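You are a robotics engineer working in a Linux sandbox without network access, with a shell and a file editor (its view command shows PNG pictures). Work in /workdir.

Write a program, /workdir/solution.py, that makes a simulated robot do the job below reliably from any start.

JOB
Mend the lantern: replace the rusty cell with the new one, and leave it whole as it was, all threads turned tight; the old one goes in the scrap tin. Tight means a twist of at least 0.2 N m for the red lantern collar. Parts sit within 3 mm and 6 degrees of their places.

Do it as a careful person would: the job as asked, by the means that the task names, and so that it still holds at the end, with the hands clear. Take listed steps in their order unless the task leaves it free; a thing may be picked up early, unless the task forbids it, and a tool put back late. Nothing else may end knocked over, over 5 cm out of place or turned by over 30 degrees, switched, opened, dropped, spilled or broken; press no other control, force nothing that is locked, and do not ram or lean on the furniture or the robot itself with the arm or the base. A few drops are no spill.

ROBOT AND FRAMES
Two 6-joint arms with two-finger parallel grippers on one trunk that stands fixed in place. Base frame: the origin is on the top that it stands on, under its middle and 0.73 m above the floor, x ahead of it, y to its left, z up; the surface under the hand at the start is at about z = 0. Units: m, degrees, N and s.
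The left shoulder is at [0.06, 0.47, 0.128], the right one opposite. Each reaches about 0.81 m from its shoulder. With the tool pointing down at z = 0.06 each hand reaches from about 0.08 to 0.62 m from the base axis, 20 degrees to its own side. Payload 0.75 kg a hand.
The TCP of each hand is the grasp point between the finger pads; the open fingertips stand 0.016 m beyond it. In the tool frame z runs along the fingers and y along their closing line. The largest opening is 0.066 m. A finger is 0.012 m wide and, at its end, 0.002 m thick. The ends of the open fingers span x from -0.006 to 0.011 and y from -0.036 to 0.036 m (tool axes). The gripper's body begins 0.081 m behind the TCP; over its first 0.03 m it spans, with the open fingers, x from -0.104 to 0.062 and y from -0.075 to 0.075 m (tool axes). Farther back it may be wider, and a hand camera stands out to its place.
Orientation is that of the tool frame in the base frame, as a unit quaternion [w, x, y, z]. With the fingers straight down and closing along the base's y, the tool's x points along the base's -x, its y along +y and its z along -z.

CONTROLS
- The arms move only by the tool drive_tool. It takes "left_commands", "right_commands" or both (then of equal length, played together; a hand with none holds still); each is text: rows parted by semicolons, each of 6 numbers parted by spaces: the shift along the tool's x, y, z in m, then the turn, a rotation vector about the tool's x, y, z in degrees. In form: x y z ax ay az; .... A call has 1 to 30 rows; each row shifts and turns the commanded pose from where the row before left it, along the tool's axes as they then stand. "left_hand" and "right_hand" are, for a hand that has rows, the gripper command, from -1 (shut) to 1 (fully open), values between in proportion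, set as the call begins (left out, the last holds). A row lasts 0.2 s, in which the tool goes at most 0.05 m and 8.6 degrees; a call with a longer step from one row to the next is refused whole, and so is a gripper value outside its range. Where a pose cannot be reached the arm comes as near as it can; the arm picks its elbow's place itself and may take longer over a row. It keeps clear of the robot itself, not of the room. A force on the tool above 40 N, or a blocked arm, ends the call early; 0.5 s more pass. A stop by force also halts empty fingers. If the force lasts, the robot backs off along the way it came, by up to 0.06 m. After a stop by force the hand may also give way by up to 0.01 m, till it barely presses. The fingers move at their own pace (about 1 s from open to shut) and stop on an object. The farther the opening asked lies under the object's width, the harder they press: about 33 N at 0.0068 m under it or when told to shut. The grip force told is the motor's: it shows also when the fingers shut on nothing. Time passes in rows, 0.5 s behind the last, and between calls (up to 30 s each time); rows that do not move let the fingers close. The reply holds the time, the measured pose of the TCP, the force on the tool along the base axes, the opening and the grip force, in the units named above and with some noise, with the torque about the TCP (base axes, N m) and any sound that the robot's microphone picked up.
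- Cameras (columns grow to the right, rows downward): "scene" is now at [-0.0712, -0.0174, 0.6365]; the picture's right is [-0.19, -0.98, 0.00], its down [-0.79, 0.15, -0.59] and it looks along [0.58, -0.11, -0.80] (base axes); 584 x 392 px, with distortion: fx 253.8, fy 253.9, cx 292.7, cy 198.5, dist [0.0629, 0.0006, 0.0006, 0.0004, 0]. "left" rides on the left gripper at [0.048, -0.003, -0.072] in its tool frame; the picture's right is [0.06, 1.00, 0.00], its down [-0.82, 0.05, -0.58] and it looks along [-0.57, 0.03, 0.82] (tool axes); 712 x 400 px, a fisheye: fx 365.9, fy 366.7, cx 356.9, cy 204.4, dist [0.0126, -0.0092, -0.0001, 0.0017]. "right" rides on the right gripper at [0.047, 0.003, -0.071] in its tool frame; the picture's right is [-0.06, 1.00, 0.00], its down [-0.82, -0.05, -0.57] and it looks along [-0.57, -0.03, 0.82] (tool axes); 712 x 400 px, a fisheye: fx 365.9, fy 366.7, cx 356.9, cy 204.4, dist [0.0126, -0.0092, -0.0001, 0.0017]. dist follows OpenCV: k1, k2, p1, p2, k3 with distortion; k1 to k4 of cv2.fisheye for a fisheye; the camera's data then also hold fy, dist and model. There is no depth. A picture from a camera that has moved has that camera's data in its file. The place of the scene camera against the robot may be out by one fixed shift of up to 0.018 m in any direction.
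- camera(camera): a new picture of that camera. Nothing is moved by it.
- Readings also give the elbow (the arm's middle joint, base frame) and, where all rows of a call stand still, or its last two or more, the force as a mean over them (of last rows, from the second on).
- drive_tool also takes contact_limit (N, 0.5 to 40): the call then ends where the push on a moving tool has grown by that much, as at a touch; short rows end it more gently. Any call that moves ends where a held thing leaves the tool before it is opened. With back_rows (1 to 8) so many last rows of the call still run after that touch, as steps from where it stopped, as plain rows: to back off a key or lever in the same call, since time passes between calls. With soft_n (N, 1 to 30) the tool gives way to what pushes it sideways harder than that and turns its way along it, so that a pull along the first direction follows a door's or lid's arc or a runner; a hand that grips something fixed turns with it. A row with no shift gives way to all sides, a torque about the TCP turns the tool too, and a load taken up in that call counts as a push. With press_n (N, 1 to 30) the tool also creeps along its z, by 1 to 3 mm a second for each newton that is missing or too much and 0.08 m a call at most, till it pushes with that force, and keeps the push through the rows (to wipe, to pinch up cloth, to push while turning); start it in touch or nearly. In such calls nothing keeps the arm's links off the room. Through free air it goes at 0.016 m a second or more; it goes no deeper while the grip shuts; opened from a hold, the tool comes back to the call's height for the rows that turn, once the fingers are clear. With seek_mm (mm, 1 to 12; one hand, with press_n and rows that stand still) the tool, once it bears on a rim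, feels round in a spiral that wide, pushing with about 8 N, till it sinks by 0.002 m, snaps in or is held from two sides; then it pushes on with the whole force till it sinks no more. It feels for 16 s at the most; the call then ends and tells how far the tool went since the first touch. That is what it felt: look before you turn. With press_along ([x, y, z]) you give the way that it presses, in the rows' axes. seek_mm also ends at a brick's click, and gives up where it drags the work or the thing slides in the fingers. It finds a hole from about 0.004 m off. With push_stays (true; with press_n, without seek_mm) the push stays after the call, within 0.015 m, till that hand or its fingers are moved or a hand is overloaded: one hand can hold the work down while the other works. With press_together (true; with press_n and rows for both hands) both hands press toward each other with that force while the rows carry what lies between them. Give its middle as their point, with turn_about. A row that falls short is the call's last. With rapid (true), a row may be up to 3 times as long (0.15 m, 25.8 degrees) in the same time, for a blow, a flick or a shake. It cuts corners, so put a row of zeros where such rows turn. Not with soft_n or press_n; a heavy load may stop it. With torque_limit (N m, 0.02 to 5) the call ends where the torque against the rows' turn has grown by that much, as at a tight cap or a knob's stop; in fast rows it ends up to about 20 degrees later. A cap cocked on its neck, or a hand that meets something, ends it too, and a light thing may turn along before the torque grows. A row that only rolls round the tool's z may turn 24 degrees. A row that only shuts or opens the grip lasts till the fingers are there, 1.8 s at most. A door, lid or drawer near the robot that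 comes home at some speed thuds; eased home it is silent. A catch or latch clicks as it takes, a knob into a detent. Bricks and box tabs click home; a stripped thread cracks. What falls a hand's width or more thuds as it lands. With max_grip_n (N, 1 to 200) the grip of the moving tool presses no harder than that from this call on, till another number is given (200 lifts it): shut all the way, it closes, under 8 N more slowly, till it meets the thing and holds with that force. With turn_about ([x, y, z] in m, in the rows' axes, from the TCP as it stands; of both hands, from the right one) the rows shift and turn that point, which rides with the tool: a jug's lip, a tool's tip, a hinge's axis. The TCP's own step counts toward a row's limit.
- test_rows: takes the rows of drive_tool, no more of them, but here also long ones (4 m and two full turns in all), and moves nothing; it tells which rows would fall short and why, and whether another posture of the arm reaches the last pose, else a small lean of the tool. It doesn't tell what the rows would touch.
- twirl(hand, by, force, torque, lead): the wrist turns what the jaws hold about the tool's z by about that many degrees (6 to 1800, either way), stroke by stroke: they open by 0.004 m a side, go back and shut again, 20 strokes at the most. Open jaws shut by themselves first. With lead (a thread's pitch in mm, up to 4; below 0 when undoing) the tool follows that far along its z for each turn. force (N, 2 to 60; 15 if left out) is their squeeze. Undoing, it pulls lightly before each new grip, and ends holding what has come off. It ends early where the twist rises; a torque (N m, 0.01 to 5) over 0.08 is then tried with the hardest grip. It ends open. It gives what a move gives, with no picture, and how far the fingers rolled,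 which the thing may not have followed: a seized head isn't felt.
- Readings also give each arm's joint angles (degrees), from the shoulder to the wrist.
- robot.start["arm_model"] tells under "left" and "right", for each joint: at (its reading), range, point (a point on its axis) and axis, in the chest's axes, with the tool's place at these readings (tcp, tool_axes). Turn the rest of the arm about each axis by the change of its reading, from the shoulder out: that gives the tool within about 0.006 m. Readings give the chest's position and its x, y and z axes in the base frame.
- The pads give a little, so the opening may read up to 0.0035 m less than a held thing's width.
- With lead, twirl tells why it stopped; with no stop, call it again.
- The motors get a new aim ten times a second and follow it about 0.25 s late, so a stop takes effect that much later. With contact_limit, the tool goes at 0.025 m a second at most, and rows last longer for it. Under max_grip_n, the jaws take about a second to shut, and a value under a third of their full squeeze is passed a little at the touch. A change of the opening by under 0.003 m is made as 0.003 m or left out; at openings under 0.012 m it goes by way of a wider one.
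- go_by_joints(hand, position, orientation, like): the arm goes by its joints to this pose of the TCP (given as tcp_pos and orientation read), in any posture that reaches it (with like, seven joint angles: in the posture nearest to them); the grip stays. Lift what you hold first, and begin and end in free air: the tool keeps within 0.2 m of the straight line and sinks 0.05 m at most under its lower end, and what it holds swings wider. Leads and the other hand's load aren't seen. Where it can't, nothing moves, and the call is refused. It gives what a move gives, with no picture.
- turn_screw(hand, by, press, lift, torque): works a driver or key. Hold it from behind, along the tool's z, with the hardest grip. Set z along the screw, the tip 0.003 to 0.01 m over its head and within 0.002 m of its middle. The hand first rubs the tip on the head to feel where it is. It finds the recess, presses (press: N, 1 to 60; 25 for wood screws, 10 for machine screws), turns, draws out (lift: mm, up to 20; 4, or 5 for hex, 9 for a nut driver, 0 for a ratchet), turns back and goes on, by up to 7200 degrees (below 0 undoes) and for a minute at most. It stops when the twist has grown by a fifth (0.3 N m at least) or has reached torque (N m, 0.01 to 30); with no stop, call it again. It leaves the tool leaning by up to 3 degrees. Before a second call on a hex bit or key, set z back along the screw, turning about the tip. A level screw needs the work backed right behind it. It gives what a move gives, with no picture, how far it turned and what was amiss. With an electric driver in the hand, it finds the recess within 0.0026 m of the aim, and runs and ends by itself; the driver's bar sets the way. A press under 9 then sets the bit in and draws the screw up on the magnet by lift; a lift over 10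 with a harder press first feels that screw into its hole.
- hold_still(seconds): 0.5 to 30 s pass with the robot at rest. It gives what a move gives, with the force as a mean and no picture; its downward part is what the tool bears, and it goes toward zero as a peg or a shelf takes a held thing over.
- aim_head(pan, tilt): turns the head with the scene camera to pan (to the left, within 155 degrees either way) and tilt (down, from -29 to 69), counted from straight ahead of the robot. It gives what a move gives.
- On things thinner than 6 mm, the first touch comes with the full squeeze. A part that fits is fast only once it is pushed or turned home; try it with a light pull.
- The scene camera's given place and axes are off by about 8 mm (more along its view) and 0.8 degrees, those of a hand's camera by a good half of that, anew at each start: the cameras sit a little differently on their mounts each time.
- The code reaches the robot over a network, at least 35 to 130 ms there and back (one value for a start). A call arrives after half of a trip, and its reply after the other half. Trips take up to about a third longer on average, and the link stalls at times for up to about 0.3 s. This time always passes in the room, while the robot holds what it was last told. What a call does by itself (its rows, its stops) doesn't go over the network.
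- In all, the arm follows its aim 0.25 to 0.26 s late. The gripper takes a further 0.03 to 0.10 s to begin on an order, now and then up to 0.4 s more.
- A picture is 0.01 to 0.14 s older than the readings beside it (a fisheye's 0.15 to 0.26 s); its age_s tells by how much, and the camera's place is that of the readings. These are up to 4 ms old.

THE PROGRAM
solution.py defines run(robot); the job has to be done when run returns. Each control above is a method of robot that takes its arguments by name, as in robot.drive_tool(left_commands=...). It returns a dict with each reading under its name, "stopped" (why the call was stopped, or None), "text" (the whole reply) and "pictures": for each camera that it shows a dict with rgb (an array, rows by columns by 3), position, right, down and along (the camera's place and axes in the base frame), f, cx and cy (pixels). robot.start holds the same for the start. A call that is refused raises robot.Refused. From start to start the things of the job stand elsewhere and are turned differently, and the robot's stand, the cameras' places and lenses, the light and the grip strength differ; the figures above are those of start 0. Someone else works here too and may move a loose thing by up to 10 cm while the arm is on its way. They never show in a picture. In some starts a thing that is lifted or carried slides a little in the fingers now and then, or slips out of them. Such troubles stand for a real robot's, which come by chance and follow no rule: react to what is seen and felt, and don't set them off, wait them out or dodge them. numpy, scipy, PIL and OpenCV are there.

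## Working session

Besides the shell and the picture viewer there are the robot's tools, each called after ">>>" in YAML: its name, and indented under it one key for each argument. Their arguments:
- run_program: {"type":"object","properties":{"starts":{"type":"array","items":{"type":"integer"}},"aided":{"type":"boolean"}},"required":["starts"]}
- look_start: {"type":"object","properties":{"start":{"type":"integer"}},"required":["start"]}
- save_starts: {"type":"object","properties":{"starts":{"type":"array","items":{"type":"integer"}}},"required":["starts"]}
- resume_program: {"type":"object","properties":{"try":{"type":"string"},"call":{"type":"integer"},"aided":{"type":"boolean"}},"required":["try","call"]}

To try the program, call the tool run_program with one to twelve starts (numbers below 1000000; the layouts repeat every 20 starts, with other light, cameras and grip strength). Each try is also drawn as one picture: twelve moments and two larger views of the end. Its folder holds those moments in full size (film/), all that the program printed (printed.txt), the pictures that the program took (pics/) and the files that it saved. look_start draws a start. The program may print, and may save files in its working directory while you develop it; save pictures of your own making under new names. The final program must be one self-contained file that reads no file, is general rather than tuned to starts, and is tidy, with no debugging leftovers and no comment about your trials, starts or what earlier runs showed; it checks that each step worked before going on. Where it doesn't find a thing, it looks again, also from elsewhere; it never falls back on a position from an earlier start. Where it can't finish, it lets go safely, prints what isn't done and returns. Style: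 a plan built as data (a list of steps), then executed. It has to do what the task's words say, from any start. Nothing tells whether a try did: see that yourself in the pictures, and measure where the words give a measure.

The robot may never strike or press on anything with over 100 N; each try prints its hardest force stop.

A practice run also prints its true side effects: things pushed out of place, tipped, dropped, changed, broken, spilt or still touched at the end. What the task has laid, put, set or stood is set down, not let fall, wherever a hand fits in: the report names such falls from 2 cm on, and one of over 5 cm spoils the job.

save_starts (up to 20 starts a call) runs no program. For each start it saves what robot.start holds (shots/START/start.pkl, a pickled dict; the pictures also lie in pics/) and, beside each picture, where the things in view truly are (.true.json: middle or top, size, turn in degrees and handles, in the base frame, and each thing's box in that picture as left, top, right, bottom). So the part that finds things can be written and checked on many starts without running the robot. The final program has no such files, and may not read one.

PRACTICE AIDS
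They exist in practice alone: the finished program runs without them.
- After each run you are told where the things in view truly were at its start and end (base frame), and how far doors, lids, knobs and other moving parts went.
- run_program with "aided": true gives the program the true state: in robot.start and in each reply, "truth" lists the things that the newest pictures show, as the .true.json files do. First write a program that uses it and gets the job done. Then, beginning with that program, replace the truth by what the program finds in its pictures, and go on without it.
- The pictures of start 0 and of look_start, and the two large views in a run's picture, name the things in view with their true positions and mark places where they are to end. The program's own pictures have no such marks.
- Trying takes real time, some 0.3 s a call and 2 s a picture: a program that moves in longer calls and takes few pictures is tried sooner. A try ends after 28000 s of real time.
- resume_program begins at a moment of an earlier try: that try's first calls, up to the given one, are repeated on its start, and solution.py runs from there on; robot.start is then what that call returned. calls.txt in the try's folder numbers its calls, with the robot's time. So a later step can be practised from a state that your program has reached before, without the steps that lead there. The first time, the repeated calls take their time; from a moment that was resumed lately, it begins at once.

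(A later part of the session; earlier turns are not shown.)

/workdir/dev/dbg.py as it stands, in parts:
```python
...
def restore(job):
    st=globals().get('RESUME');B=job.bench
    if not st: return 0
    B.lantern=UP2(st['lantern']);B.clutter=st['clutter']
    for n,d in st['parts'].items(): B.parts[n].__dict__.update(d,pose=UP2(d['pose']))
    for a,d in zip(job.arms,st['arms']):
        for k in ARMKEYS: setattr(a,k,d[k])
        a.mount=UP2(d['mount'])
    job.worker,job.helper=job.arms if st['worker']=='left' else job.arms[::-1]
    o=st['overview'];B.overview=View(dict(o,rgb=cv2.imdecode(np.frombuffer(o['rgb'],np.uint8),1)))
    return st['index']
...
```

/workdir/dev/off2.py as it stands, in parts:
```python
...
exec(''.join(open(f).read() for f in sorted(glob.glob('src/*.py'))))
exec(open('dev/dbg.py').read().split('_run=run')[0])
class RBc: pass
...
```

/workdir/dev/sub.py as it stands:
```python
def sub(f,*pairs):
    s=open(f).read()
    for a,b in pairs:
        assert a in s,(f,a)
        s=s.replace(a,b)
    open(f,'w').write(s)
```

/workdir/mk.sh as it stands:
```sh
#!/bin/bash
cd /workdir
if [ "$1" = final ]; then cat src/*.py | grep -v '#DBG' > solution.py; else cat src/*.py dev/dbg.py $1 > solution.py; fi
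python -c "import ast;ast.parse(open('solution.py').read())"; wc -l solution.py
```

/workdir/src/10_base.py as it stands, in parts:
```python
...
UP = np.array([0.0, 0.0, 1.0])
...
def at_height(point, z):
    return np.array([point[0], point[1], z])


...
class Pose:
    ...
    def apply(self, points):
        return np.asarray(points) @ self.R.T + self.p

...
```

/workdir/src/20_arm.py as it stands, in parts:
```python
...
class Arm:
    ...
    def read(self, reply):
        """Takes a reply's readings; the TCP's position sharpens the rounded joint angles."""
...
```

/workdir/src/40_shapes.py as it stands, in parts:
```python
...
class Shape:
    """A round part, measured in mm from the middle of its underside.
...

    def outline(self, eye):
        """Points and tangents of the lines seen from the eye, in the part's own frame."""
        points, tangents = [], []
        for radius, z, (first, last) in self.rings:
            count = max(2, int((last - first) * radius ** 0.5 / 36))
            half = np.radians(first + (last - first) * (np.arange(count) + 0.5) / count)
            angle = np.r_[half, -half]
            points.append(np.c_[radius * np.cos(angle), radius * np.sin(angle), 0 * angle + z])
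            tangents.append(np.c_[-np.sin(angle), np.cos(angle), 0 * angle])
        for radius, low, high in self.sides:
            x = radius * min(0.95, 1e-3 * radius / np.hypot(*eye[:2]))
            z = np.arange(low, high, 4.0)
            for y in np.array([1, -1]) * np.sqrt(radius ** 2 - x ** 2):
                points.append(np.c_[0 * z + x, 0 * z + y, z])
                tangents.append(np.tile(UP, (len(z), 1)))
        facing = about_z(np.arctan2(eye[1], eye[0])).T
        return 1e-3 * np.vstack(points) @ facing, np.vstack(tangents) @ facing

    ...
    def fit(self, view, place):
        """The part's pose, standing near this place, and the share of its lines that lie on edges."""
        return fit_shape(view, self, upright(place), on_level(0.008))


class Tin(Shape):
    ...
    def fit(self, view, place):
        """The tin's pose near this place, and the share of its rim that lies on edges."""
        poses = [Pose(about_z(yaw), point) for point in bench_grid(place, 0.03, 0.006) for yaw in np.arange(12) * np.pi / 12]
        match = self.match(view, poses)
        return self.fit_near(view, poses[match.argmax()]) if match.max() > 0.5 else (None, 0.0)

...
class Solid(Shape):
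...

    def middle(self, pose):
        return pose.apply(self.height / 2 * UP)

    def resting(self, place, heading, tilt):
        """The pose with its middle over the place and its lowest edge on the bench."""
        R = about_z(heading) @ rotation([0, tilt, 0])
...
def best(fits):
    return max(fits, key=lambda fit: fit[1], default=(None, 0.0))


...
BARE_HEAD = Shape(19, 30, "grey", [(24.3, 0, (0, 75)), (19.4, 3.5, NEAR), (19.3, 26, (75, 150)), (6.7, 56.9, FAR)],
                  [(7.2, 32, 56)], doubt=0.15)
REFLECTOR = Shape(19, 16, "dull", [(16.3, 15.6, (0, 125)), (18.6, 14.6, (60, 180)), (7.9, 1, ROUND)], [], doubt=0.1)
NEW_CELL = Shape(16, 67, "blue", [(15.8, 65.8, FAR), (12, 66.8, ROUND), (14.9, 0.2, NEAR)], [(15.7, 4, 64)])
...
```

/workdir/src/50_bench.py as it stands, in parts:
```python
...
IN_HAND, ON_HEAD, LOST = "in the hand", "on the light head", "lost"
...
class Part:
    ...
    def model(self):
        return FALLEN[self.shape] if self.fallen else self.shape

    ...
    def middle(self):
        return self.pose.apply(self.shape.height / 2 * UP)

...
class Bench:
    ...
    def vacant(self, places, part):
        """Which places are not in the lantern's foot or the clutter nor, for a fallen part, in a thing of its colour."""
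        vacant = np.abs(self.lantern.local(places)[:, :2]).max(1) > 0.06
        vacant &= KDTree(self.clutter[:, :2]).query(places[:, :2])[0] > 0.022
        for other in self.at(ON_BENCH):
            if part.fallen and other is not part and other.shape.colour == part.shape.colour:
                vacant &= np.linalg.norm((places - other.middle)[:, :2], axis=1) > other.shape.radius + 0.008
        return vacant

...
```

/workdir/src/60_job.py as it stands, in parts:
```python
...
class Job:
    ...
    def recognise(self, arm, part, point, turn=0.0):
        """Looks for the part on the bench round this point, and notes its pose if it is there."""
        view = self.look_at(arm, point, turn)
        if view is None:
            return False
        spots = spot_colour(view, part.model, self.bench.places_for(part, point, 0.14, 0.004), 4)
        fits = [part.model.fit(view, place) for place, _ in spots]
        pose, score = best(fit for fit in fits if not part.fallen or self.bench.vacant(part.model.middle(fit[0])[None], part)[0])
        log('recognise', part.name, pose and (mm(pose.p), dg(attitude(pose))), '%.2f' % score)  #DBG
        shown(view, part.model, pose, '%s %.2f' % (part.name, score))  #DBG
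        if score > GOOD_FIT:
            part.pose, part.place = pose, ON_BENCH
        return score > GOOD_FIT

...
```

```bash
cd /workdir; cut -c1-170 runs/025_start62/notes.txt | sed 's/array//g' | grep -v -E " (lower|draw|bare.) " | grep -E -i "refl|head|MISH|TROU" | head -60; python - <<'E'
import cv2
im=cv2.imread('/workdir/runs/025_start62/fits.jpg');print(im.shape);cv2.imwrite('/workdir/dev/m.jpg',im)
E
```

```text
#251 t330 STEP take the light head with its reflector off
#251 t330 transfer head left lean 0.0 on the bench [290.   0.   0.]
#256 t336           TRUE new 247 79 35 y69 t0 | head 278 162 85 y-91 t0 | refl 279 162 90 y-91 t0 | globe 191 -21 33 y-111 t0 | collar 312 340 21 y115 t0 | foot 278 161 2
#256 t336 refine head [277.4 161.8  56. ] [-1.4  1.8  0. ] 0.74
#264 t348 closed head 0.0372 23.6 [277.9 161.8  97.1]
#269 t352           TRUE refl 278 162 106 y-91 t0
#269 t352 in hand head w 0.0372 at [279.2 160.   82. ] change [-3.5  0.4 10.8] tilt [-103.5    0. ] 0.34
#269 t352 reflector alone? [276.5 163.1  98.3] [0. 0.] 0.49
#269 t352 MISHAP the light head has slid out from under its reflector
#273 t359           TRUE refl 292 0 161 y-60 t0 | tin 302 -131 20 y-88 t0
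#273 t359 in hand reflector w 0.0372 at [290.7   0.4 153.2] change [-0.1 -0.   0.1] tilt [-71.   0.] 0.72
#276 t364           TRUE refl 291 0 26 y-60 t0
#276 t364 in hand reflector w 0.0372 at [289.8  -0.   18.8] change [-0.1  0.1  0.1] tilt [-164.4    0.2] 0.66
#284 t375 put reflector True [ 1.2 -0.2  0.9] tilt [94.9  0.2]
#288 t379           TRUE refl 293 -1 8 y-60 t0
#288 t379 refine reflector [291.   -0.2   0. ] [-0.2  0.   0. ] 0.67
#301 t398 recognise reflector (([248.9,  73.7,   0. ]), ([0., 0.])) 0.34
#304 t401 recognise reflector (([ 342.5, -103.9,    0. ]), ([0., 0.])) 0.35
#307 t406 recognise reflector (([291.4,  -1.2,   0. ]), ([0., 0.])) 0.75
#319 t424 in seat? head [-2.3  2.5 56. ] 0.86
#319 t424 transfer head left lean 0.0 on the bench [150.  60.   0.]
#323 t428 refine head [277.  162.1  56. ] [ 0.5 -0.4  0. ] 0.78
#337 t449 closed head 0.0378 23.1 [277.8 161.8  78.3]
#348 t457           TRUE head 278 162 121 y-91 t0
#348 t457 in hand head w 0.0378 at [276.8 163.   91.9] change [ 0.3 -0.   0.2] tilt [-16.4   0. ] 0.59
#352 t463           TRUE head 150 59 126 y-114 t0 | old 279 160 43 y-90 t0
#352 t463 in hand head w 0.0378 at [149.1  59.5  96.9] change [-0.1  0.1  0.2] tilt [-139.6    0.2] 0.47
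#355 t466           TRUE head 152 59 48 y-113 t0
#355 t466 in hand head w 0.0378 at [151.3  60.1  18. ] change [-0.1  0.   0.5] tilt [-128.6    0.2] 0.58
#363 t478 put head True [-0.2 -1.4 -0.6] tilt [104.7   0.3]
#367 t483           TRUE head 151 58 29 y-113 t0
#367 t483 refine head [149.9  58.3   0. ] [ 0.  -0.2  0. ] 0.68
#546 t713 STEP put the light head back
#550 t717 recognise head (([149.8,  58.5,   0. ]), ([0., 0.])) 0.85
#550 t717 transfer head left lean 0.0 in the lantern [278.8 160.    0. ]
#554 t721           TRUE head 127 -4 29 y-111 t0
#554 t721 refine head [157.7  54.4   0. ] [ 7.9 -4.1  0. ] 0.14
#554 t721 MISHAP the head is not where it was
#568 t738 recognise reflector (([ 330.7, -115.1,    0. ]), ([0., 0.])) 0.25
#571 t742 recognise reflector (([ 342.5, -106.7,    0. ]), ([0., 0.])) 0.38
#574 t747 recognise reflector (([291.3,  -1. ,   0. ]), ([0., 0.])) 0.76
#577 t750 recognise head (([125.9,  -2.7,  -0. ]), ([0., 0.])) 0.74
#581 t757 recognise head (([126. ,  -2.8,   0. ]), ([0., 0.])) 0.85
#581 t757 transfer head left lean 0.0 in the lantern [278.8 160.    0. ]
#586 t763 refine head [125.8  -3.3   0. ] [-0.2 -0.5  0. ] 0.74
#599 t782 closed head 0.0381 23.8 [124.7  -3.1  21.4]
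#602 t786           TRUE head 126 -2 117 y-111 t1
#602 t786 in hand head w 0.0381 at [125.1  -2.   87.5] change [-0.5  0.2  0.2] tilt [-64.2   0.6] 0.48
#606 t793           TRUE head 279 159 126 y-125 t0
#606 t793 in hand head w 0.0381 at [278.4 159.2  96.2] change [ 0.6 -0.2 -0.3] tilt [119.4   0.3] 0.59
#621 t814 put head True [ 1.3 -0.7 -0.3] tilt [-177.5    0.1]
#625 t819           TRUE head 281 159 85 y-124 t0
#625 t819 refine head [279.5 159.5  56. ] [-0.1 -0.4  0. ] 0.80
#625 t819 STEP put the reflector back, if it has come off
#629 t823 recognise reflector (([168.6, -46.4,   0. ]), ([0., 0.])) 0.28
#632 t826 recognise reflector (([ 342.8, -106.6,    0. ]), ([0., 0.])) 0.35
#635 t832 recognise reflector (([203.7, -17.7,   0. ]), ([0., 0.])) 0.40
#642 t843 recognise reflector (([201.9, -29.5,   0. ]), ([0., 0.])) 0.27
#647 t851 recognise reflector (([ 342.7, -133.1,    0. ]), ([0., 0.])) 0.27
#651 t855 recognise reflector (([ 284. , -195.2,    0. ]), ([0., 0.])) 0.29
(2160, 1920, 3)
```

View /workdir/dev/m.jpg

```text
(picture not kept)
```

```bash
cd /workdir && python - <<'E'
exec(open('dev/sub.py').read())
sub('src/40_shapes.py',('REFLECTOR = Shape(19, 16, "dull"','REFLECTOR = Shape(19, 16, "grey"'))
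sub('src/50_bench.py',('''nor, for a fallen part, in a thing of its colour."""''','''nor in another thing of the part's colour."""'''),
('''            if part.fallen and other is not part and other.shape.colour == part.shape.colour:''','''            if other is not part and other.shape.colour == part.shape.colour:'''))
sub('src/60_job.py',('''        fits = [part.model.fit(view, place) for place, _ in spots]
        pose, score = best(fit for fit in fits if not part.fallen or self.bench.vacant(part.model.middle(fit[0])[None], part)[0])
''','''        fits = [part.model.fit(view, place) for place in [at_height(point, 0.0)] + [place for place, _ in spots]]
        pose, score = best(fit for fit in fits if fit[0] and self.bench.vacant(part.model.middle(fit[0])[None], part)[0])
'''))
sub('src/40_shapes.py',('''    def middle(self, pose):
        return pose.apply(self.height / 2 * UP)

''',''),('''    def outline(self, eye):
        """Points and tangents''','''    def middle(self, pose):
        return pose.apply(self.height / 2 * UP)

    def outline(self, eye):
        """Points and tangents'''))
sub('src/50_bench.py',('return self.pose.apply(self.shape.height / 2 * UP)','return self.shape.middle(self.pose)'))
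sub('dev/dbg.py',("    for a,d in zip(job.arms,st['arms']):","    if B.parts['reflector'].place!=ON_HEAD: B.parts['head'].shape=BARE_HEAD\n    for a,d in zip(job.arms,st['arms']):"))
E
python dev/res.py 025_start62 625
```

```text
1954 solution.py
resume 025_start62 call 625 step 9
```

>>> resume_program:
  try: "025_start62"
  call: 625
  aided: true

```text
start 62: the program ran to its end; ended at 1202 s after 289 calls; force stops 0; side effects: none; picture: runs/026_start62/film.png
truly, at the start (base frame, m): cell middle [0.247, 0.079, 0.035], turned 69.0 degrees; white light head middle [0.28, 0.16, 0.085], turned -90.0 degrees; silver reflector middle [0.28, 0.16, 0.09], turned -90.0 degrees; clear lantern globe middle [0.28, 0.16, 0.092], turned -90.0 degrees; red lantern collar middle [0.28, 0.16, 0.059], turned -90.0 degrees; scrap tin top [0.302, -0.131, 0.004], turned -88.0 degrees; porcelain fuse cover middle [0.33, -0.5, 0.016], turned -93.0 degrees; porcelain fuse cover middle [0.33, -0.43, 0.016], turned -88.0 degrees; porcelain tumbler switch middle [0.44, -0.5, 0.02], turned -90.0 degrees; porcelain tumbler switch middle [0.44, -0.42, 0.02], turned -90.0 degrees; porcelain fuse cover middle [0.33, -0.36, 0.016], turned -86.0 degrees; brown switch dome middle [0.44, -0.335, 0.013], turned -90.0 degrees; yellow cartridge fuse middle [0.225, -0.5, 0.011], turned -95.0 degrees; blue cartridge fuse middle [0.225, -0.434, 0.011], turned -87.0 degrees; red cartridge fuse middle [0.225, -0.368, 0.011], turned -86.0 degrees; leaflet middle [0.581, 0.147, 0.133], turned -99.0 degrees
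truly, at the end (base frame, m): white light head middle [0.279, 0.16, 0.085], turned -124.0 degrees; silver reflector middle [0.28, 0.16, 0.09], turned -31.0 degrees; clear lantern globe middle [0.279, 0.161, 0.092], turned -91.0 degrees; red lantern collar middle [0.279, 0.161, 0.059], turned 79.0 degrees; rusty cell middle [0.301, -0.13, 0.039], turned -161.0 degrees; scrap tin top [0.302, -0.131, 0.004], turned -88.0 degrees; porcelain fuse cover middle [0.33, -0.43, 0.016], turned -88.0 degrees; porcelain fuse cover middle [0.33, -0.36, 0.016], turned -86.0 degrees; porcelain fuse cover middle [0.33, -0.5, 0.016], turned -93.0 degrees; blue cartridge fuse middle [0.225, -0.434, 0.011], turned -87.0 degrees; red cartridge fuse middle [0.225, -0.368, 0.011], turned -86.0 degrees; porcelain tumbler switch middle [0.44, -0.42, 0.02], turned -90.0 degrees; yellow cartridge fuse middle [0.225, -0.5, 0.011], turned -95.0 degrees; brown switch dome middle [0.44, -0.335, 0.013], turned -90.0 degrees; porcelain tumbler switch middle [0.44, -0.5, 0.02], turned -90.0 degrees; red lantern foot middle [0.279, 0.161, 0.028], turned -91.0 degrees
The lantern is mended.
```

```bash
cd /workdir && grep -E "reflector|MISH" runs/026_start62/notes.txt | cut -c1-150 | head; ./mk.sh
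```

```text
#625 t819 STEP put the reflector back, if it has come off
#629 t823 recognise reflector (array([291.8,  -0.8,   0. ]), array([0., 0.])) 0.73
#629 t823 transfer reflector left lean 0.0 in the lantern [278.8 160.    0. ]
#638 t832 refine reflector [291.5  -0.5   0. ] [-0.3  0.3  0. ] 0.75
#647 t845 closed reflector 0.0369 23.3 [291.8   0.1  16.8]
#650 t850 in hand reflector w 0.0369 at [291.   -0.1 128.2] change [ 0.2  0.1 -0.3] tilt [-52.    0.5] 0.67
#654 t856 in hand reflector w 0.0369 at [278.7 160.6 133.9] change [ 0.3 -0.1 -0.5] tilt [105.5   0.5] 0.69
#673 t882 put reflector True [ 0.8 -0.2  0.4] tilt [130.7   0.2]
#677 t886 refine reflector [280.6 159.   82. ] [ 0.3 -0.4  0. ] 0.51
1951 solution.py
```

>>> run_program:
  starts: [92,93,94,95,96,97,98,99,81,83,86,88]
  aided: true

```text
start 92: the program ran to its end; ended at 993 s after 784 calls; force stops 0; side effects: none; picture: runs/027_start92/film.png
truly, at the start (base frame, m): cell middle [0.236, -0.071, 0.035], turned 162.0 degrees; white light head middle [0.33, 0.06, 0.085], turned -90.0 degrees; silver reflector middle [0.33, 0.06, 0.09], turned -90.0 degrees; clear lantern globe middle [0.33, 0.06, 0.092], turned -90.0 degrees; red lantern collar middle [0.33, 0.06, 0.059], turned -90.0 degrees; scrap tin top [0.362, -0.115, 0.004], turned -90.0 degrees; scrap tin middle [0.362, -0.115, 0.02], turned -90.0 degrees; red lantern foot middle [0.329, 0.06, 0.028], turned -90.0 degrees; leaflet middle [0.547, -0.022, 0.133], turned -91.0 degrees; porcelain fuse cover middle [0.38, -0.46, 0.016], turned -86.0 degrees; red cartridge fuse middle [0.275, -0.468, 0.011], turned -86.0 degrees; brown switch dome middle [0.49, -0.435, 0.013], turned -90.0 degrees; porcelain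 fuse cover middle [0.38, -0.53, 0.016], turned -88.0 degrees
truly, at the end (base frame, m): white light head middle [0.33, 0.06, 0.085], turned -91.0 degrees; silver reflector middle [0.33, 0.059, 0.09], turned -91.0 degrees; clear lantern globe middle [0.33, 0.059, 0.092], turned -92.0 degrees; red lantern collar middle [0.33, 0.06, 0.059], turned 80.0 degrees; rusty cell middle [0.362, -0.115, 0.039], turned -149.0 degrees; scrap tin top [0.362, -0.115, 0.004], turned -90.0 degrees; red cartridge fuse middle [0.275, -0.468, 0.011], turned -86.0 degrees; porcelain fuse cover middle [0.38, -0.46, 0.016], turned -86.0 degrees; blue cartridge fuse middle [0.275, -0.534, 0.011], turned -87.0 degrees; porcelain fuse cover middle [0.38, -0.53, 0.016], turned -88.0 degrees; yellow cartridge fuse middle [0.275, -0.6, 0.011], turned -95.0 degrees; porcelain fuse cover middle [0.38, -0.6, 0.016], turned -93.0 degrees; brown switch dome middle [0.49, -0.435, 0.013], turned -90.0 degrees; porcelain tumbler switch middle [0.49, -0.52, 0.02], turned -90.0 degrees; porcelain tumbler switch middle [0.49, -0.6, 0.02], turned -90.0 degrees; scrap tin middle [0.362, -0.115, 0.02], turned -90.0 degrees
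The lantern is mended.

start 93: the program ran to its end; ended at 1176 s after 886 calls; force stops 0; side effects: none; picture: runs/027_start93/film.png
truly, at the start (base frame, m): cell middle [0.392, -0.04, 0.035], turned -100.0 degrees; white light head middle [0.33, 0.11, 0.085], turned -90.0 degrees; silver reflector middle [0.33, 0.11, 0.09], turned -90.0 degrees; clear lantern globe middle [0.33, 0.11, 0.092], turned -90.0 degrees; red lantern collar middle [0.33, 0.11, 0.059], turned -90.0 degrees; scrap tin top [0.275, -0.177, 0.004], turned -119.0 degrees; red lantern foot middle [0.329, 0.11, 0.028], turned -90.0 degrees; scrap tin middle [0.275, -0.177, 0.02], turned -119.0 degrees; leaflet middle [0.606, 0.059, 0.133], turned -72.0 degrees; porcelain fuse cover middle [0.38, -0.41, 0.016], turned -86.0 degrees; red cartridge fuse middle [0.275, -0.418, 0.011], turned -86.0 degrees
truly, at the end (base frame, m): white light head middle [0.33, 0.11, 0.085], turned -91.0 degrees; silver reflector middle [0.33, 0.11, 0.09], turned -96.0 degrees; clear lantern globe middle [0.329, 0.11, 0.092], turned -92.0 degrees; red lantern collar middle [0.33, 0.11, 0.059], turned 49.0 degrees; rusty cell middle [0.275, -0.176, 0.039], turned -113.0 degrees; scrap tin top [0.275, -0.177, 0.004], turned -119.0 degrees; porcelain fuse cover middle [0.38, -0.41, 0.016], turned -86.0 degrees; porcelain fuse cover middle [0.38, -0.48, 0.016], turned -88.0 degrees; red cartridge fuse middle [0.275, -0.418, 0.011], turned -86.0 degrees; blue cartridge fuse middle [0.275, -0.484, 0.011], turned -87.0 degrees; porcelain fuse cover middle [0.38, -0.55, 0.016], turned -93.0 degrees; yellow cartridge fuse middle [0.275, -0.55, 0.011], turned -95.0 degrees; brown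 switch dome middle [0.49, -0.385, 0.013], turned -90.0 degrees; porcelain tumbler switch middle [0.49, -0.47, 0.02], turned -90.0 degrees; porcelain tumbler switch middle [0.49, -0.55, 0.02], turned -90.0 degrees; scrap tin middle [0.275, -0.177, 0.02], turned -119.0 degrees
Mishap: the light head came along with the globe.
The lantern is mended.

start 94: the program ran to its end; ended at 1230 s after 938 calls; force stops 0; side effects: none; picture: runs/027_start94/film.png
truly, at the start (base frame, m): cell middle [0.326, 0.192, 0.035], turned -70.0 degrees; white light head middle [0.33, 0.11, 0.085], turned -90.0 degrees; silver reflector middle [0.33, 0.11, 0.09], turned -90.0 degrees; clear lantern globe middle [0.33, 0.11, 0.092], turned -90.0 degrees; red lantern collar middle [0.33, 0.11, 0.059], turned -90.0 degrees; scrap tin top [0.329, -0.083, 0.004], turned -109.0 degrees; scrap tin middle [0.329, -0.083, 0.02], turned -109.0 degrees; red lantern foot middle [0.329, 0.11, 0.028], turned -90.0 degrees; leaflet middle [0.665, 0.14, 0.133], turned -91.0 degrees
truly, at the end (base frame, m): white light head middle [0.331, 0.109, 0.085], turned -91.0 degrees; silver reflector middle [0.331, 0.109, 0.09], turned -92.0 degrees; clear lantern globe middle [0.331, 0.11, 0.092], turned -91.0 degrees; red lantern collar middle [0.33, 0.11, 0.059], turned -16.0 degrees; rusty cell middle [0.33, -0.083, 0.039], turned -154.0 degrees; scrap tin top [0.329, -0.083, 0.004], turned -109.0 degrees; porcelain fuse cover middle [0.38, -0.41, 0.016], turned -86.0 degrees; porcelain fuse cover middle [0.38, -0.48, 0.016], turned -88.0 degrees; red cartridge fuse middle [0.275, -0.418, 0.011], turned -86.0 degrees; blue cartridge fuse middle [0.275, -0.484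, 0.011], turned -87.0 degrees; porcelain fuse cover middle [0.38, -0.55, 0.016], turned -93.0 degrees; yellow cartridge fuse middle [0.275, -0.55, 0.011], turned -95.0 degrees; brown switch dome middle [0.49, -0.385, 0.013], turned -90.0 degrees; porcelain tumbler switch middle [0.49, -0.47, 0.02], turned -90.0 degrees; porcelain tumbler switch middle [0.49, -0.55, 0.02], turned -90.0 degrees; red lantern foot middle [0.33, 0.11, 0.028], turned -91.0 degrees
Mishap: the light head came along with the globe.
Mishap: the right arm was stopped in row 8 (right hand): the held thing left the tool.
The lantern is mended.

start 95: the program ran to its end; ended at 1047 s after 802 calls; force stops 0; side effects: none; picture: runs/027_start95/film.png
truly, at the start (base frame, m): cell middle [0.196, -0.024, 0.035], turned -151.0 degrees; white light head middle [0.33, 0.16, 0.085], turned -90.0 degrees; silver reflector middle [0.33, 0.16, 0.09], turned -90.0 degrees; clear lantern globe middle [0.33, 0.16, 0.092], turned -90.0 degrees; red lantern collar middle [0.33, 0.16, 0.059], turned -90.0 degrees; scrap tin top [0.427, -0.036, 0.004], turned -35.0 degrees; scrap tin middle [0.427, -0.036, 0.02], turned -35.0 degrees; red lantern foot middle [0.329, 0.16, 0.028], turned -90.0 degrees; porcelain fuse cover middle [0.38, -0.36, 0.016], turned -86.0 degrees; red cartridge fuse middle [0.275, -0.368, 0.011], turned -86.0 degrees; leaflet middle [0.642, 0.235, 0.133], turned -87.0 degrees; brown switch dome middle [0.49, -0.335, 0.013], turned -90.0 degrees
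truly, at the end (base frame, m): white light head middle [0.33, 0.161, 0.085], turned -90.0 degrees; silver reflector middle [0.33, 0.161, 0.09], turned -90.0 degrees; clear lantern globe middle [0.329, 0.161, 0.092], turned -91.0 degrees; red lantern collar middle [0.33, 0.161, 0.059], turned -21.0 degrees; rusty cell middle [0.426, -0.037, 0.039], turned -118.0 degrees; scrap tin top [0.427, -0.036, 0.004], turned -35.0 degrees; porcelain fuse cover middle [0.38, -0.43, 0.016], turned -88.0 degrees; blue cartridge fuse middle [0.275, -0.434, 0.011], turned -87.0 degrees; porcelain fuse cover middle [0.38, -0.36, 0.016], turned -86.0 degrees; red cartridge fuse middle [0.275, -0.368, 0.011], turned -86.0 degrees; porcelain fuse cover middle [0.38, -0.5, 0.016], turned -93.0 degrees; yellow cartridge fuse middle [0.275, -0.5, 0.011], turned -95.0 degrees; porcelain tumbler switch middle [0.49, -0.42, 0.02], turned -90.0 degrees; brown switch dome middle [0.49, -0.335, 0.013], turned -90.0 degrees; porcelain tumbler switch middle [0.49, -0.5, 0.02], turned -90.0 degrees; red lantern foot middle [0.329, 0.161, 0.028], turned -90.0 degrees
The lantern is mended.

start 96: the program ran to its end; ended at 1027 s after 808 calls; force stops 0; side effects: none; picture: runs/027_start96/film.png
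truly, at the start (base frame, m): cell middle [0.297, -0.149, 0.035], turned 158.0 degrees; white light head middle [0.33, 0.01, 0.085], turned -90.0 degrees; silver reflector middle [0.33, 0.01, 0.09], turned -90.0 degrees; clear lantern globe middle [0.33, 0.01, 0.092], turned -90.0 degrees; red lantern collar middle [0.33, 0.01, 0.059], turned -90.0 degrees; scrap tin top [0.408, -0.215, 0.004], turned -105.0 degrees; red lantern foot middle [0.329, 0.01, 0.028], turned -90.0 degrees; scrap tin middle [0.408, -0.215, 0.02], turned -105.0 degrees; leaflet middle [0.586, 0.118, 0.133], turned -79.0 degrees; porcelain fuse cover middle [0.38, -0.51, 0.016], turned -86.0 degrees; red cartridge fuse middle [0.275, -0.518, 0.011], turned -86.0 degrees; brown switch dome middle [0.49, -0.485, 0.013], turned -90.0 degrees
truly, at the end (base frame, m): white light head middle [0.33, 0.011, 0.085], turned -91.0 degrees; silver reflector middle [0.33, 0.011, 0.09], turned -91.0 degrees; clear lantern globe middle [0.33, 0.011, 0.092], turned -91.0 degrees; red lantern collar middle [0.33, 0.01, 0.059], turned 87.0 degrees; rusty cell middle [0.409, -0.215, 0.039], turned -142.0 degrees; scrap tin top [0.408, -0.215, 0.004], turned -105.0 degrees; porcelain fuse cover middle [0.38, -0.51, 0.016], turned -86.0 degrees; red cartridge fuse middle [0.275, -0.518, 0.011], turned -86.0 degrees; porcelain fuse cover middle [0.38, -0.58, 0.016], turned -88.0 degrees; blue cartridge fuse middle [0.275, -0.584, 0.011], turned -87.0 degrees; brown switch dome middle [0.49, -0.485, 0.013], turned -90.0 degrees; porcelain fuse cover middle [0.38, -0.65, 0.016], turned -93.0 degrees; yellow cartridge fuse middle [0.275, -0.65, 0.011], turned -95.0 degrees; scrap tin middle [0.408, -0.215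, 0.02], turned -105.0 degrees; porcelain tumbler switch middle [0.49, -0.57, 0.02], turned -90.0 degrees; porcelain tumbler switch middle [0.49, -0.65, 0.02], turned -90.0 degrees
The lantern is mended.

start 97: the program ran to its end; ended at 1211 s after 904 calls; force stops 0; side effects: none; picture: runs/027_start97/film.png
truly, at the start (base frame, m): cell middle [0.179, -0.092, 0.035], turned 55.0 degrees; white light head middle [0.28, 0.11, 0.085], turned -90.0 degrees; silver reflector middle [0.28, 0.11, 0.09], turned -90.0 degrees; clear lantern globe middle [0.28, 0.11, 0.092], turned -90.0 degrees; red lantern collar middle [0.28, 0.11, 0.059], turned -90.0 degrees; scrap tin top [0.292, -0.155, 0.004], turned -76.0 degrees; scrap tin middle [0.292, -0.155, 0.02], turned -76.0 degrees; red lantern foot middle [0.279, 0.11, 0.028], turned -90.0 degrees; leaflet middle [0.538, 0.016, 0.133], turned -102.0 degrees; brown switch dome middle [0.44, -0.385, 0.013], turned -90.0 degrees; porcelain fuse cover middle [0.33, -0.41, 0.016], turned -86.0 degrees; red cartridge fuse middle [0.225, -0.418, 0.011], turned -86.0 degrees; porcelain fuse cover middle [0.33, -0.48, 0.016], turned -88.0 degrees; porcelain tumbler switch middle [0.44, -0.47, 0.02], turned -90.0 degrees; blue cartridge fuse middle [0.225, -0.484, 0.011], turned -87.0 degrees
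truly, at the end (base frame, m): white light head middle [0.28, 0.109, 0.085], turned -91.0 degrees; silver reflector middle [0.279, 0.109, 0.09], turned -91.0 degrees; clear lantern globe middle [0.28, 0.109, 0.092], turned -92.0 degrees; red lantern collar middle [0.28, 0.109, 0.059], turned 98.0 degrees; rusty cell middle [0.291, -0.151, 0.039], turned -117.0 degrees; scrap tin top [0.292, -0.155, 0.004], turned -76.0 degrees; porcelain fuse cover middle [0.33, -0.41, 0.016], turned -86.0 degrees; porcelain fuse cover middle [0.33, -0.48, 0.016], turned -88.0 degrees; red cartridge fuse middle [0.225, -0.418, 0.011], turned -86.0 degrees; blue cartridge fuse middle [0.225, -0.484, 0.011], turned -87.0 degrees; porcelain fuse cover middle [0.33, -0.55, 0.016], turned -93.0 degrees; yellow cartridge fuse middle [0.225, -0.55, 0.011], turned -95.0 degrees; brown switch dome middle [0.44, -0.385, 0.013], turned -90.0 degrees; porcelain tumbler switch middle [0.44, -0.47, 0.02], turned -90.0 degrees; porcelain tumbler switch middle [0.44, -0.55, 0.02], turned -90.0 degrees; scrap tin middle [0.292, -0.155, 0.02], turned -76.0 degrees
Mishap: the right arm was stopped in row 9 (right hand): the held thing left the tool.
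Mishap: the right arm was stopped in row 11 (right hand): the held thing left the tool.
The lantern is mended.

start 98: the program ran to its end; ended at 1034 s after 800 calls; force stops 0; side effects: none; picture: runs/027_start98/film.png
truly, at the start (base frame, m): cell middle [0.153, 0.052, 0.035], turned 136.0 degrees; white light head middle [0.33, 0.06, 0.085], turned -90.0 degrees; silver reflector middle [0.33, 0.06, 0.09], turned -90.0 degrees; clear lantern globe middle [0.33, 0.06, 0.092], turned -90.0 degrees; red lantern collar middle [0.33, 0.06, 0.059], turned -90.0 degrees; scrap tin top [0.426, -0.132, 0.004], turned 70.0 degrees; red lantern foot middle [0.329, 0.06, 0.028], turned -90.0 degrees; scrap tin middle [0.426, -0.132, 0.02], turned 70.0 degrees; leaflet middle [0.64, 0.0, 0.133], turned -89.0 degrees; porcelain fuse cover middle [0.38, -0.46, 0.016], turned -86.0 degrees; brown switch dome middle [0.49, -0.435, 0.013], turned -90.0 degrees
truly, at the end (base frame, m): white light head middle [0.33, 0.06, 0.085], turned -91.0 degrees; silver reflector middle [0.33, 0.059, 0.09], turned -91.0 degrees; clear lantern globe middle [0.33, 0.06, 0.092], turned -91.0 degrees; red lantern collar middle [0.33, 0.06, 0.059], turned 94.0 degrees; rusty cell middle [0.427, -0.133, 0.039], turned -155.0 degrees; scrap tin top [0.426, -0.132, 0.004], turned 70.0 degrees; porcelain fuse cover middle [0.38, -0.46, 0.016], turned -86.0 degrees; red cartridge fuse middle [0.275, -0.468, 0.011], turned -86.0 degrees; porcelain fuse cover middle [0.38, -0.53, 0.016], turned -88.0 degrees; blue cartridge fuse middle [0.275, -0.534, 0.011], turned -87.0 degrees; porcelain fuse cover middle [0.38, -0.6, 0.016], turned -93.0 degrees; yellow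 cartridge fuse middle [0.275, -0.6, 0.011], turned -95.0 degrees; brown switch dome middle [0.49, -0.435, 0.013], turned -90.0 degrees; porcelain tumbler switch middle [0.49, -0.52, 0.02], turned -90.0 degrees; porcelain tumbler switch middle [0.49, -0.6, 0.02], turned -90.0 degrees; scrap tin middle [0.426, -0.132, 0.02], turned 70.0 degrees
The lantern is mended.

start 99: the program ran to its end; ended at 934 s after 696 calls; force stops 0; side effects: none; picture: runs/027_start99/film.png
truly, at the start (base frame, m): cell middle [0.226, -0.022, 0.035], turned 54.0 degrees; white light head middle [0.33, 0.16, 0.085], turned -90.0 degrees; silver reflector middle [0.33, 0.16, 0.09], turned -90.0 degrees; clear lantern globe middle [0.33, 0.16, 0.092], turned -90.0 degrees; red lantern collar middle [0.33, 0.16, 0.059], turned -90.0 degrees; scrap tin top [0.324, -0.01, 0.004], turned -86.0 degrees; scrap tin middle [0.324, -0.01, 0.02], turned -86.0 degrees; leaflet middle [0.551, 0.192, 0.133], turned -93.0 degrees; red lantern foot middle [0.329, 0.16, 0.028], turned -90.0 degrees; porcelain fuse cover middle [0.38, -0.36, 0.016], turned -86.0 degrees; red cartridge fuse middle [0.275, -0.368, 0.011], turned -86.0 degrees; brown switch dome middle [0.49, -0.335, 0.013], turned -90.0 degrees
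truly, at the end (base frame, m): white light head middle [0.329, 0.159, 0.085], turned -91.0 degrees; silver reflector middle [0.33, 0.159, 0.09], turned -92.0 degrees; clear lantern globe middle [0.329, 0.159, 0.092], turned -91.0 degrees; red lantern collar middle [0.33, 0.16, 0.059], turned -25.0 degrees; rusty cell middle [0.326, -0.009, 0.039], turned -101.0 degrees; scrap tin top [0.324, -0.01, 0.004], turned -86.0 degrees; porcelain fuse cover middle [0.38, -0.43, 0.016], turned -88.0 degrees; blue cartridge fuse middle [0.275, -0.434, 0.011], turned -87.0 degrees; porcelain fuse cover middle [0.38, -0.36, 0.016], turned -86.0 degrees; red cartridge fuse middle [0.275, -0.368, 0.011], turned -86.0 degrees; porcelain fuse cover middle [0.38, -0.5, 0.016], turned -93.0 degrees; yellow cartridge fuse middle [0.275, -0.5, 0.011], turned -95.0 degrees; porcelain tumbler switch middle [0.49, -0.42, 0.02], turned -90.0 degrees; porcelain tumbler switch middle [0.49, -0.5, 0.02], turned -90.0 degrees; brown switch dome middle [0.49, -0.335, 0.013], turned -90.0 degrees; red lantern foot middle [0.329, 0.16, 0.028], turned -91.0 degrees
The lantern is mended.

start 81: the program ran to its end; ended at 1143 s after 862 calls; force stops 0; side effects: none; picture: runs/027_start81/film.png
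truly, at the start (base frame, m): cell middle [0.332, -0.04, 0.035], turned 100.0 degrees; white light head middle [0.33, 0.11, 0.085], turned -90.0 degrees; silver reflector middle [0.33, 0.11, 0.09], turned -90.0 degrees; clear lantern globe middle [0.33, 0.11, 0.092], turned -90.0 degrees; red lantern collar middle [0.33, 0.11, 0.059], turned -90.0 degrees; scrap tin top [0.265, -0.185, 0.004], turned -78.0 degrees; red lantern foot middle [0.329, 0.11, 0.028], turned -90.0 degrees; leaflet middle [0.591, 0.196, 0.133], turned -74.0 degrees; scrap tin middle [0.265, -0.185, 0.02], turned -78.0 degrees
truly, at the end (base frame, m): white light head middle [0.329, 0.11, 0.085], turned -91.0 degrees; silver reflector middle [0.329, 0.11, 0.09], turned -90.0 degrees; clear lantern globe middle [0.329, 0.11, 0.092], turned -91.0 degrees; red lantern collar middle [0.329, 0.111, 0.059], turned -162.0 degrees; rusty cell middle [0.265, -0.186, 0.039], turned -139.0 degrees; scrap tin top [0.265, -0.185, 0.004], turned -78.0 degrees; porcelain fuse cover middle [0.38, -0.41, 0.016], turned -86.0 degrees; porcelain fuse cover middle [0.38, -0.48, 0.016], turned -88.0 degrees; red cartridge fuse middle [0.275, -0.418, 0.011], turned -86.0 degrees; blue cartridge fuse middle [0.275, -0.484, 0.011], turned -87.0 degrees; porcelain fuse cover middle [0.38, -0.55, 0.016], turned -93.0 degrees; yellow cartridge fuse middle [0.275, -0.55, 0.011], turned -95.0 degrees; brown switch dome middle [0.49, -0.385, 0.013], turned -90.0 degrees; porcelain tumbler switch middle [0.49, -0.47, 0.02], turned -90.0 degrees; porcelain tumbler switch middle [0.49, -0.55, 0.02], turned -90.0 degrees; scrap tin middle [0.265, -0.185, 0.02], turned -78.0 degrees
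Mishap: the left arm was stopped in row 9 (left hand): the held thing left the tool.
The lantern is mended.

start 83: the program ran to its end; ended at 930 s after 715 calls; force stops 0; side effects: none; picture: runs/027_start83/film.png
truly, at the start (base frame, m): cell middle [0.201, -0.004, 0.035], turned 87.0 degrees; white light head middle [0.33, 0.16, 0.085], turned -90.0 degrees; silver reflector middle [0.33, 0.16, 0.09], turned -90.0 degrees; clear lantern globe middle [0.33, 0.16, 0.092], turned -90.0 degrees; red lantern collar middle [0.33, 0.16, 0.059], turned -90.0 degrees; scrap tin top [0.348, -0.005, 0.004], turned -96.0 degrees; porcelain fuse cover middle [0.38, -0.5, 0.016], turned -93.0 degrees; porcelain fuse cover middle [0.38, -0.43, 0.016], turned -88.0 degrees; porcelain fuse cover middle [0.38, -0.36, 0.016], turned -86.0 degrees; porcelain tumbler switch middle [0.49, -0.5, 0.02], turned -90.0 degrees; porcelain tumbler switch middle [0.49, -0.42, 0.02], turned -90.0 degrees; yellow cartridge fuse middle [0.275, -0.5, 0.011], turned -95.0 degrees; blue cartridge fuse middle [0.275, -0.434, 0.011], turned -87.0 degrees; red cartridge fuse middle [0.275, -0.368, 0.011], turned -86.0 degrees; brown switch dome middle [0.49, -0.335, 0.013], turned -90.0 degrees; red lantern foot middle [0.329, 0.16, 0.028], turned -90.0 degrees
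truly, at the end (base frame, m): white light head middle [0.329, 0.159, 0.085], turned -92.0 degrees; silver reflector middle [0.329, 0.159, 0.09], turned -91.0 degrees; clear lantern globe middle [0.33, 0.16, 0.092], turned -103.0 degrees; red lantern collar middle [0.33, 0.16, 0.059], turned 65.0 degrees; rusty cell middle [0.347, -0.002, 0.039], turned -99.0 degrees; scrap tin top [0.348, -0.005, 0.004], turned -96.0 degrees; porcelain fuse cover middle [0.38, -0.43, 0.016], turned -88.0 degrees; blue cartridge fuse middle [0.275, -0.434, 0.011], turned -87.0 degrees; porcelain fuse cover middle [0.38, -0.36, 0.016], turned -86.0 degrees; red cartridge fuse middle [0.275, -0.368, 0.011], turned -86.0 degrees; porcelain fuse cover middle [0.38, -0.5, 0.016], turned -93.0 degrees; yellow cartridge fuse middle [0.275, -0.5, 0.011], turned -95.0 degrees; porcelain tumbler switch middle [0.49, -0.42, 0.02], turned -90.0 degrees; brown switch dome middle [0.49, -0.335, 0.013], turned -90.0 degrees; porcelain tumbler switch middle [0.49, -0.5, 0.02], turned -90.0 degrees; leaflet middle [0.562, 0.239, 0.133], turned -79.0 degrees
Mishap: the globe is not where it was.
The lantern is mended.

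start 86: the program ran to its end; ended at 1025 s after 782 calls; force stops 0; side effects: none; picture: runs/027_start86/film.png
truly, at the start (base frame, m): cell middle [0.366, -0.09, 0.035], turned 52.0 degrees; white light head middle [0.28, 0.11, 0.085], turned -90.0 degrees; silver reflector middle [0.28, 0.11, 0.09], turned -90.0 degrees; clear lantern globe middle [0.28, 0.11, 0.092], turned -90.0 degrees; red lantern collar middle [0.28, 0.11, 0.059], turned -90.0 degrees; scrap tin top [0.162, -0.064, 0.004], turned 26.0 degrees; leaflet middle [0.547, 0.201, 0.133], turned -94.0 degrees; scrap tin middle [0.162, -0.064, 0.02], turned 26.0 degrees; red lantern foot middle [0.279, 0.11, 0.028], turned -90.0 degrees; porcelain fuse cover middle [0.33, -0.41, 0.016], turned -86.0 degrees; brown switch dome middle [0.44, -0.385, 0.013], turned -90.0 degrees; red cartridge fuse middle [0.225, -0.418, 0.011], turned -86.0 degrees
truly, at the end (base frame, m): white light head middle [0.28, 0.11, 0.085], turned -92.0 degrees; silver reflector middle [0.28, 0.11, 0.09], turned -92.0 degrees; clear lantern globe middle [0.28, 0.11, 0.092], turned -92.0 degrees; red lantern collar middle [0.28, 0.11, 0.059], turned 82.0 degrees; rusty cell middle [0.162, -0.063, 0.039], turned -111.0 degrees; scrap tin top [0.162, -0.064, 0.004], turned 26.0 degrees; porcelain fuse cover middle [0.33, -0.41, 0.016], turned -86.0 degrees; porcelain fuse cover middle [0.33, -0.48, 0.016], turned -88.0 degrees; red cartridge fuse middle [0.225, -0.418, 0.011], turned -86.0 degrees; blue cartridge fuse middle [0.225, -0.484, 0.011], turned -87.0 degrees; porcelain fuse cover middle [0.33, -0.55, 0.016], turned -93.0 degrees; brown switch dome middle [0.44, -0.385, 0.013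], turned -90.0 degrees; porcelain tumbler switch middle [0.44, -0.47, 0.02], turned -90.0 degrees; yellow cartridge fuse middle [0.225, -0.55, 0.011], turned -95.0 degrees; porcelain tumbler switch middle [0.44, -0.55, 0.02], turned -90.0 degrees; leaflet middle [0.547, 0.201, 0.133], turned -94.0 degrees
The lantern is mended.

start 88: the program ran to its end; ended at 1048 s after 793 calls; force stops 0; side effects: none; picture: runs/027_start88/film.png
truly, at the start (base frame, m): cell middle [0.246, -0.037, 0.035], turned 122.0 degrees; white light head middle [0.33, 0.01, 0.085], turned -90.0 degrees; silver reflector middle [0.33, 0.01, 0.09], turned -90.0 degrees; clear lantern globe middle [0.33, 0.01, 0.092], turned -90.0 degrees; red lantern collar middle [0.33, 0.01, 0.059], turned -90.0 degrees; scrap tin top [0.292, -0.229, 0.004], turned -176.0 degrees; scrap tin middle [0.292, -0.229, 0.02], turned -176.0 degrees; red lantern foot middle [0.329, 0.01, 0.028], turned -90.0 degrees; leaflet middle [0.59, -0.006, 0.133], turned -70.0 degrees; porcelain fuse cover middle [0.38, -0.51, 0.016], turned -86.0 degrees; brown switch dome middle [0.49, -0.485, 0.013], turned -90.0 degrees; red cartridge fuse middle [0.275, -0.518, 0.011], turned -86.0 degrees
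truly, at the end (base frame, m): white light head middle [0.329, 0.009, 0.085], turned -94.0 degrees; silver reflector middle [0.329, 0.01, 0.09], turned -93.0 degrees; clear lantern globe middle [0.329, 0.009, 0.092], turned -94.0 degrees; red lantern collar middle [0.33, 0.01, 0.059], turned 88.0 degrees; rusty cell middle [0.29, -0.229, 0.039], turned -150.0 degrees; scrap tin top [0.292, -0.229, 0.004], turned -176.0 degrees; porcelain fuse cover middle [0.38, -0.51, 0.016], turned -86.0 degrees; red cartridge fuse middle [0.275, -0.518, 0.011], turned -86.0 degrees; porcelain fuse cover middle [0.38, -0.58, 0.016], turned -88.0 degrees; blue cartridge fuse middle [0.275, -0.584, 0.011], turned -87.0 degrees; brown switch dome middle [0.49, -0.485, 0.013], turned -90.0 degrees; scrap tin middle [0.292, -0.229, 0.02], turned -176.0 degrees; yellow cartridge fuse middle [0.275, -0.65, 0.011], turned -95.0 degrees; porcelain fuse cover middle [0.38, -0.65, 0.016], turned -93.0 degrees; porcelain tumbler switch middle [0.49, -0.57, 0.02], turned -90.0 degrees; porcelain tumbler switch middle [0.49, -0.65, 0.02], turned -90.0 degrees
The lantern is mended.
```

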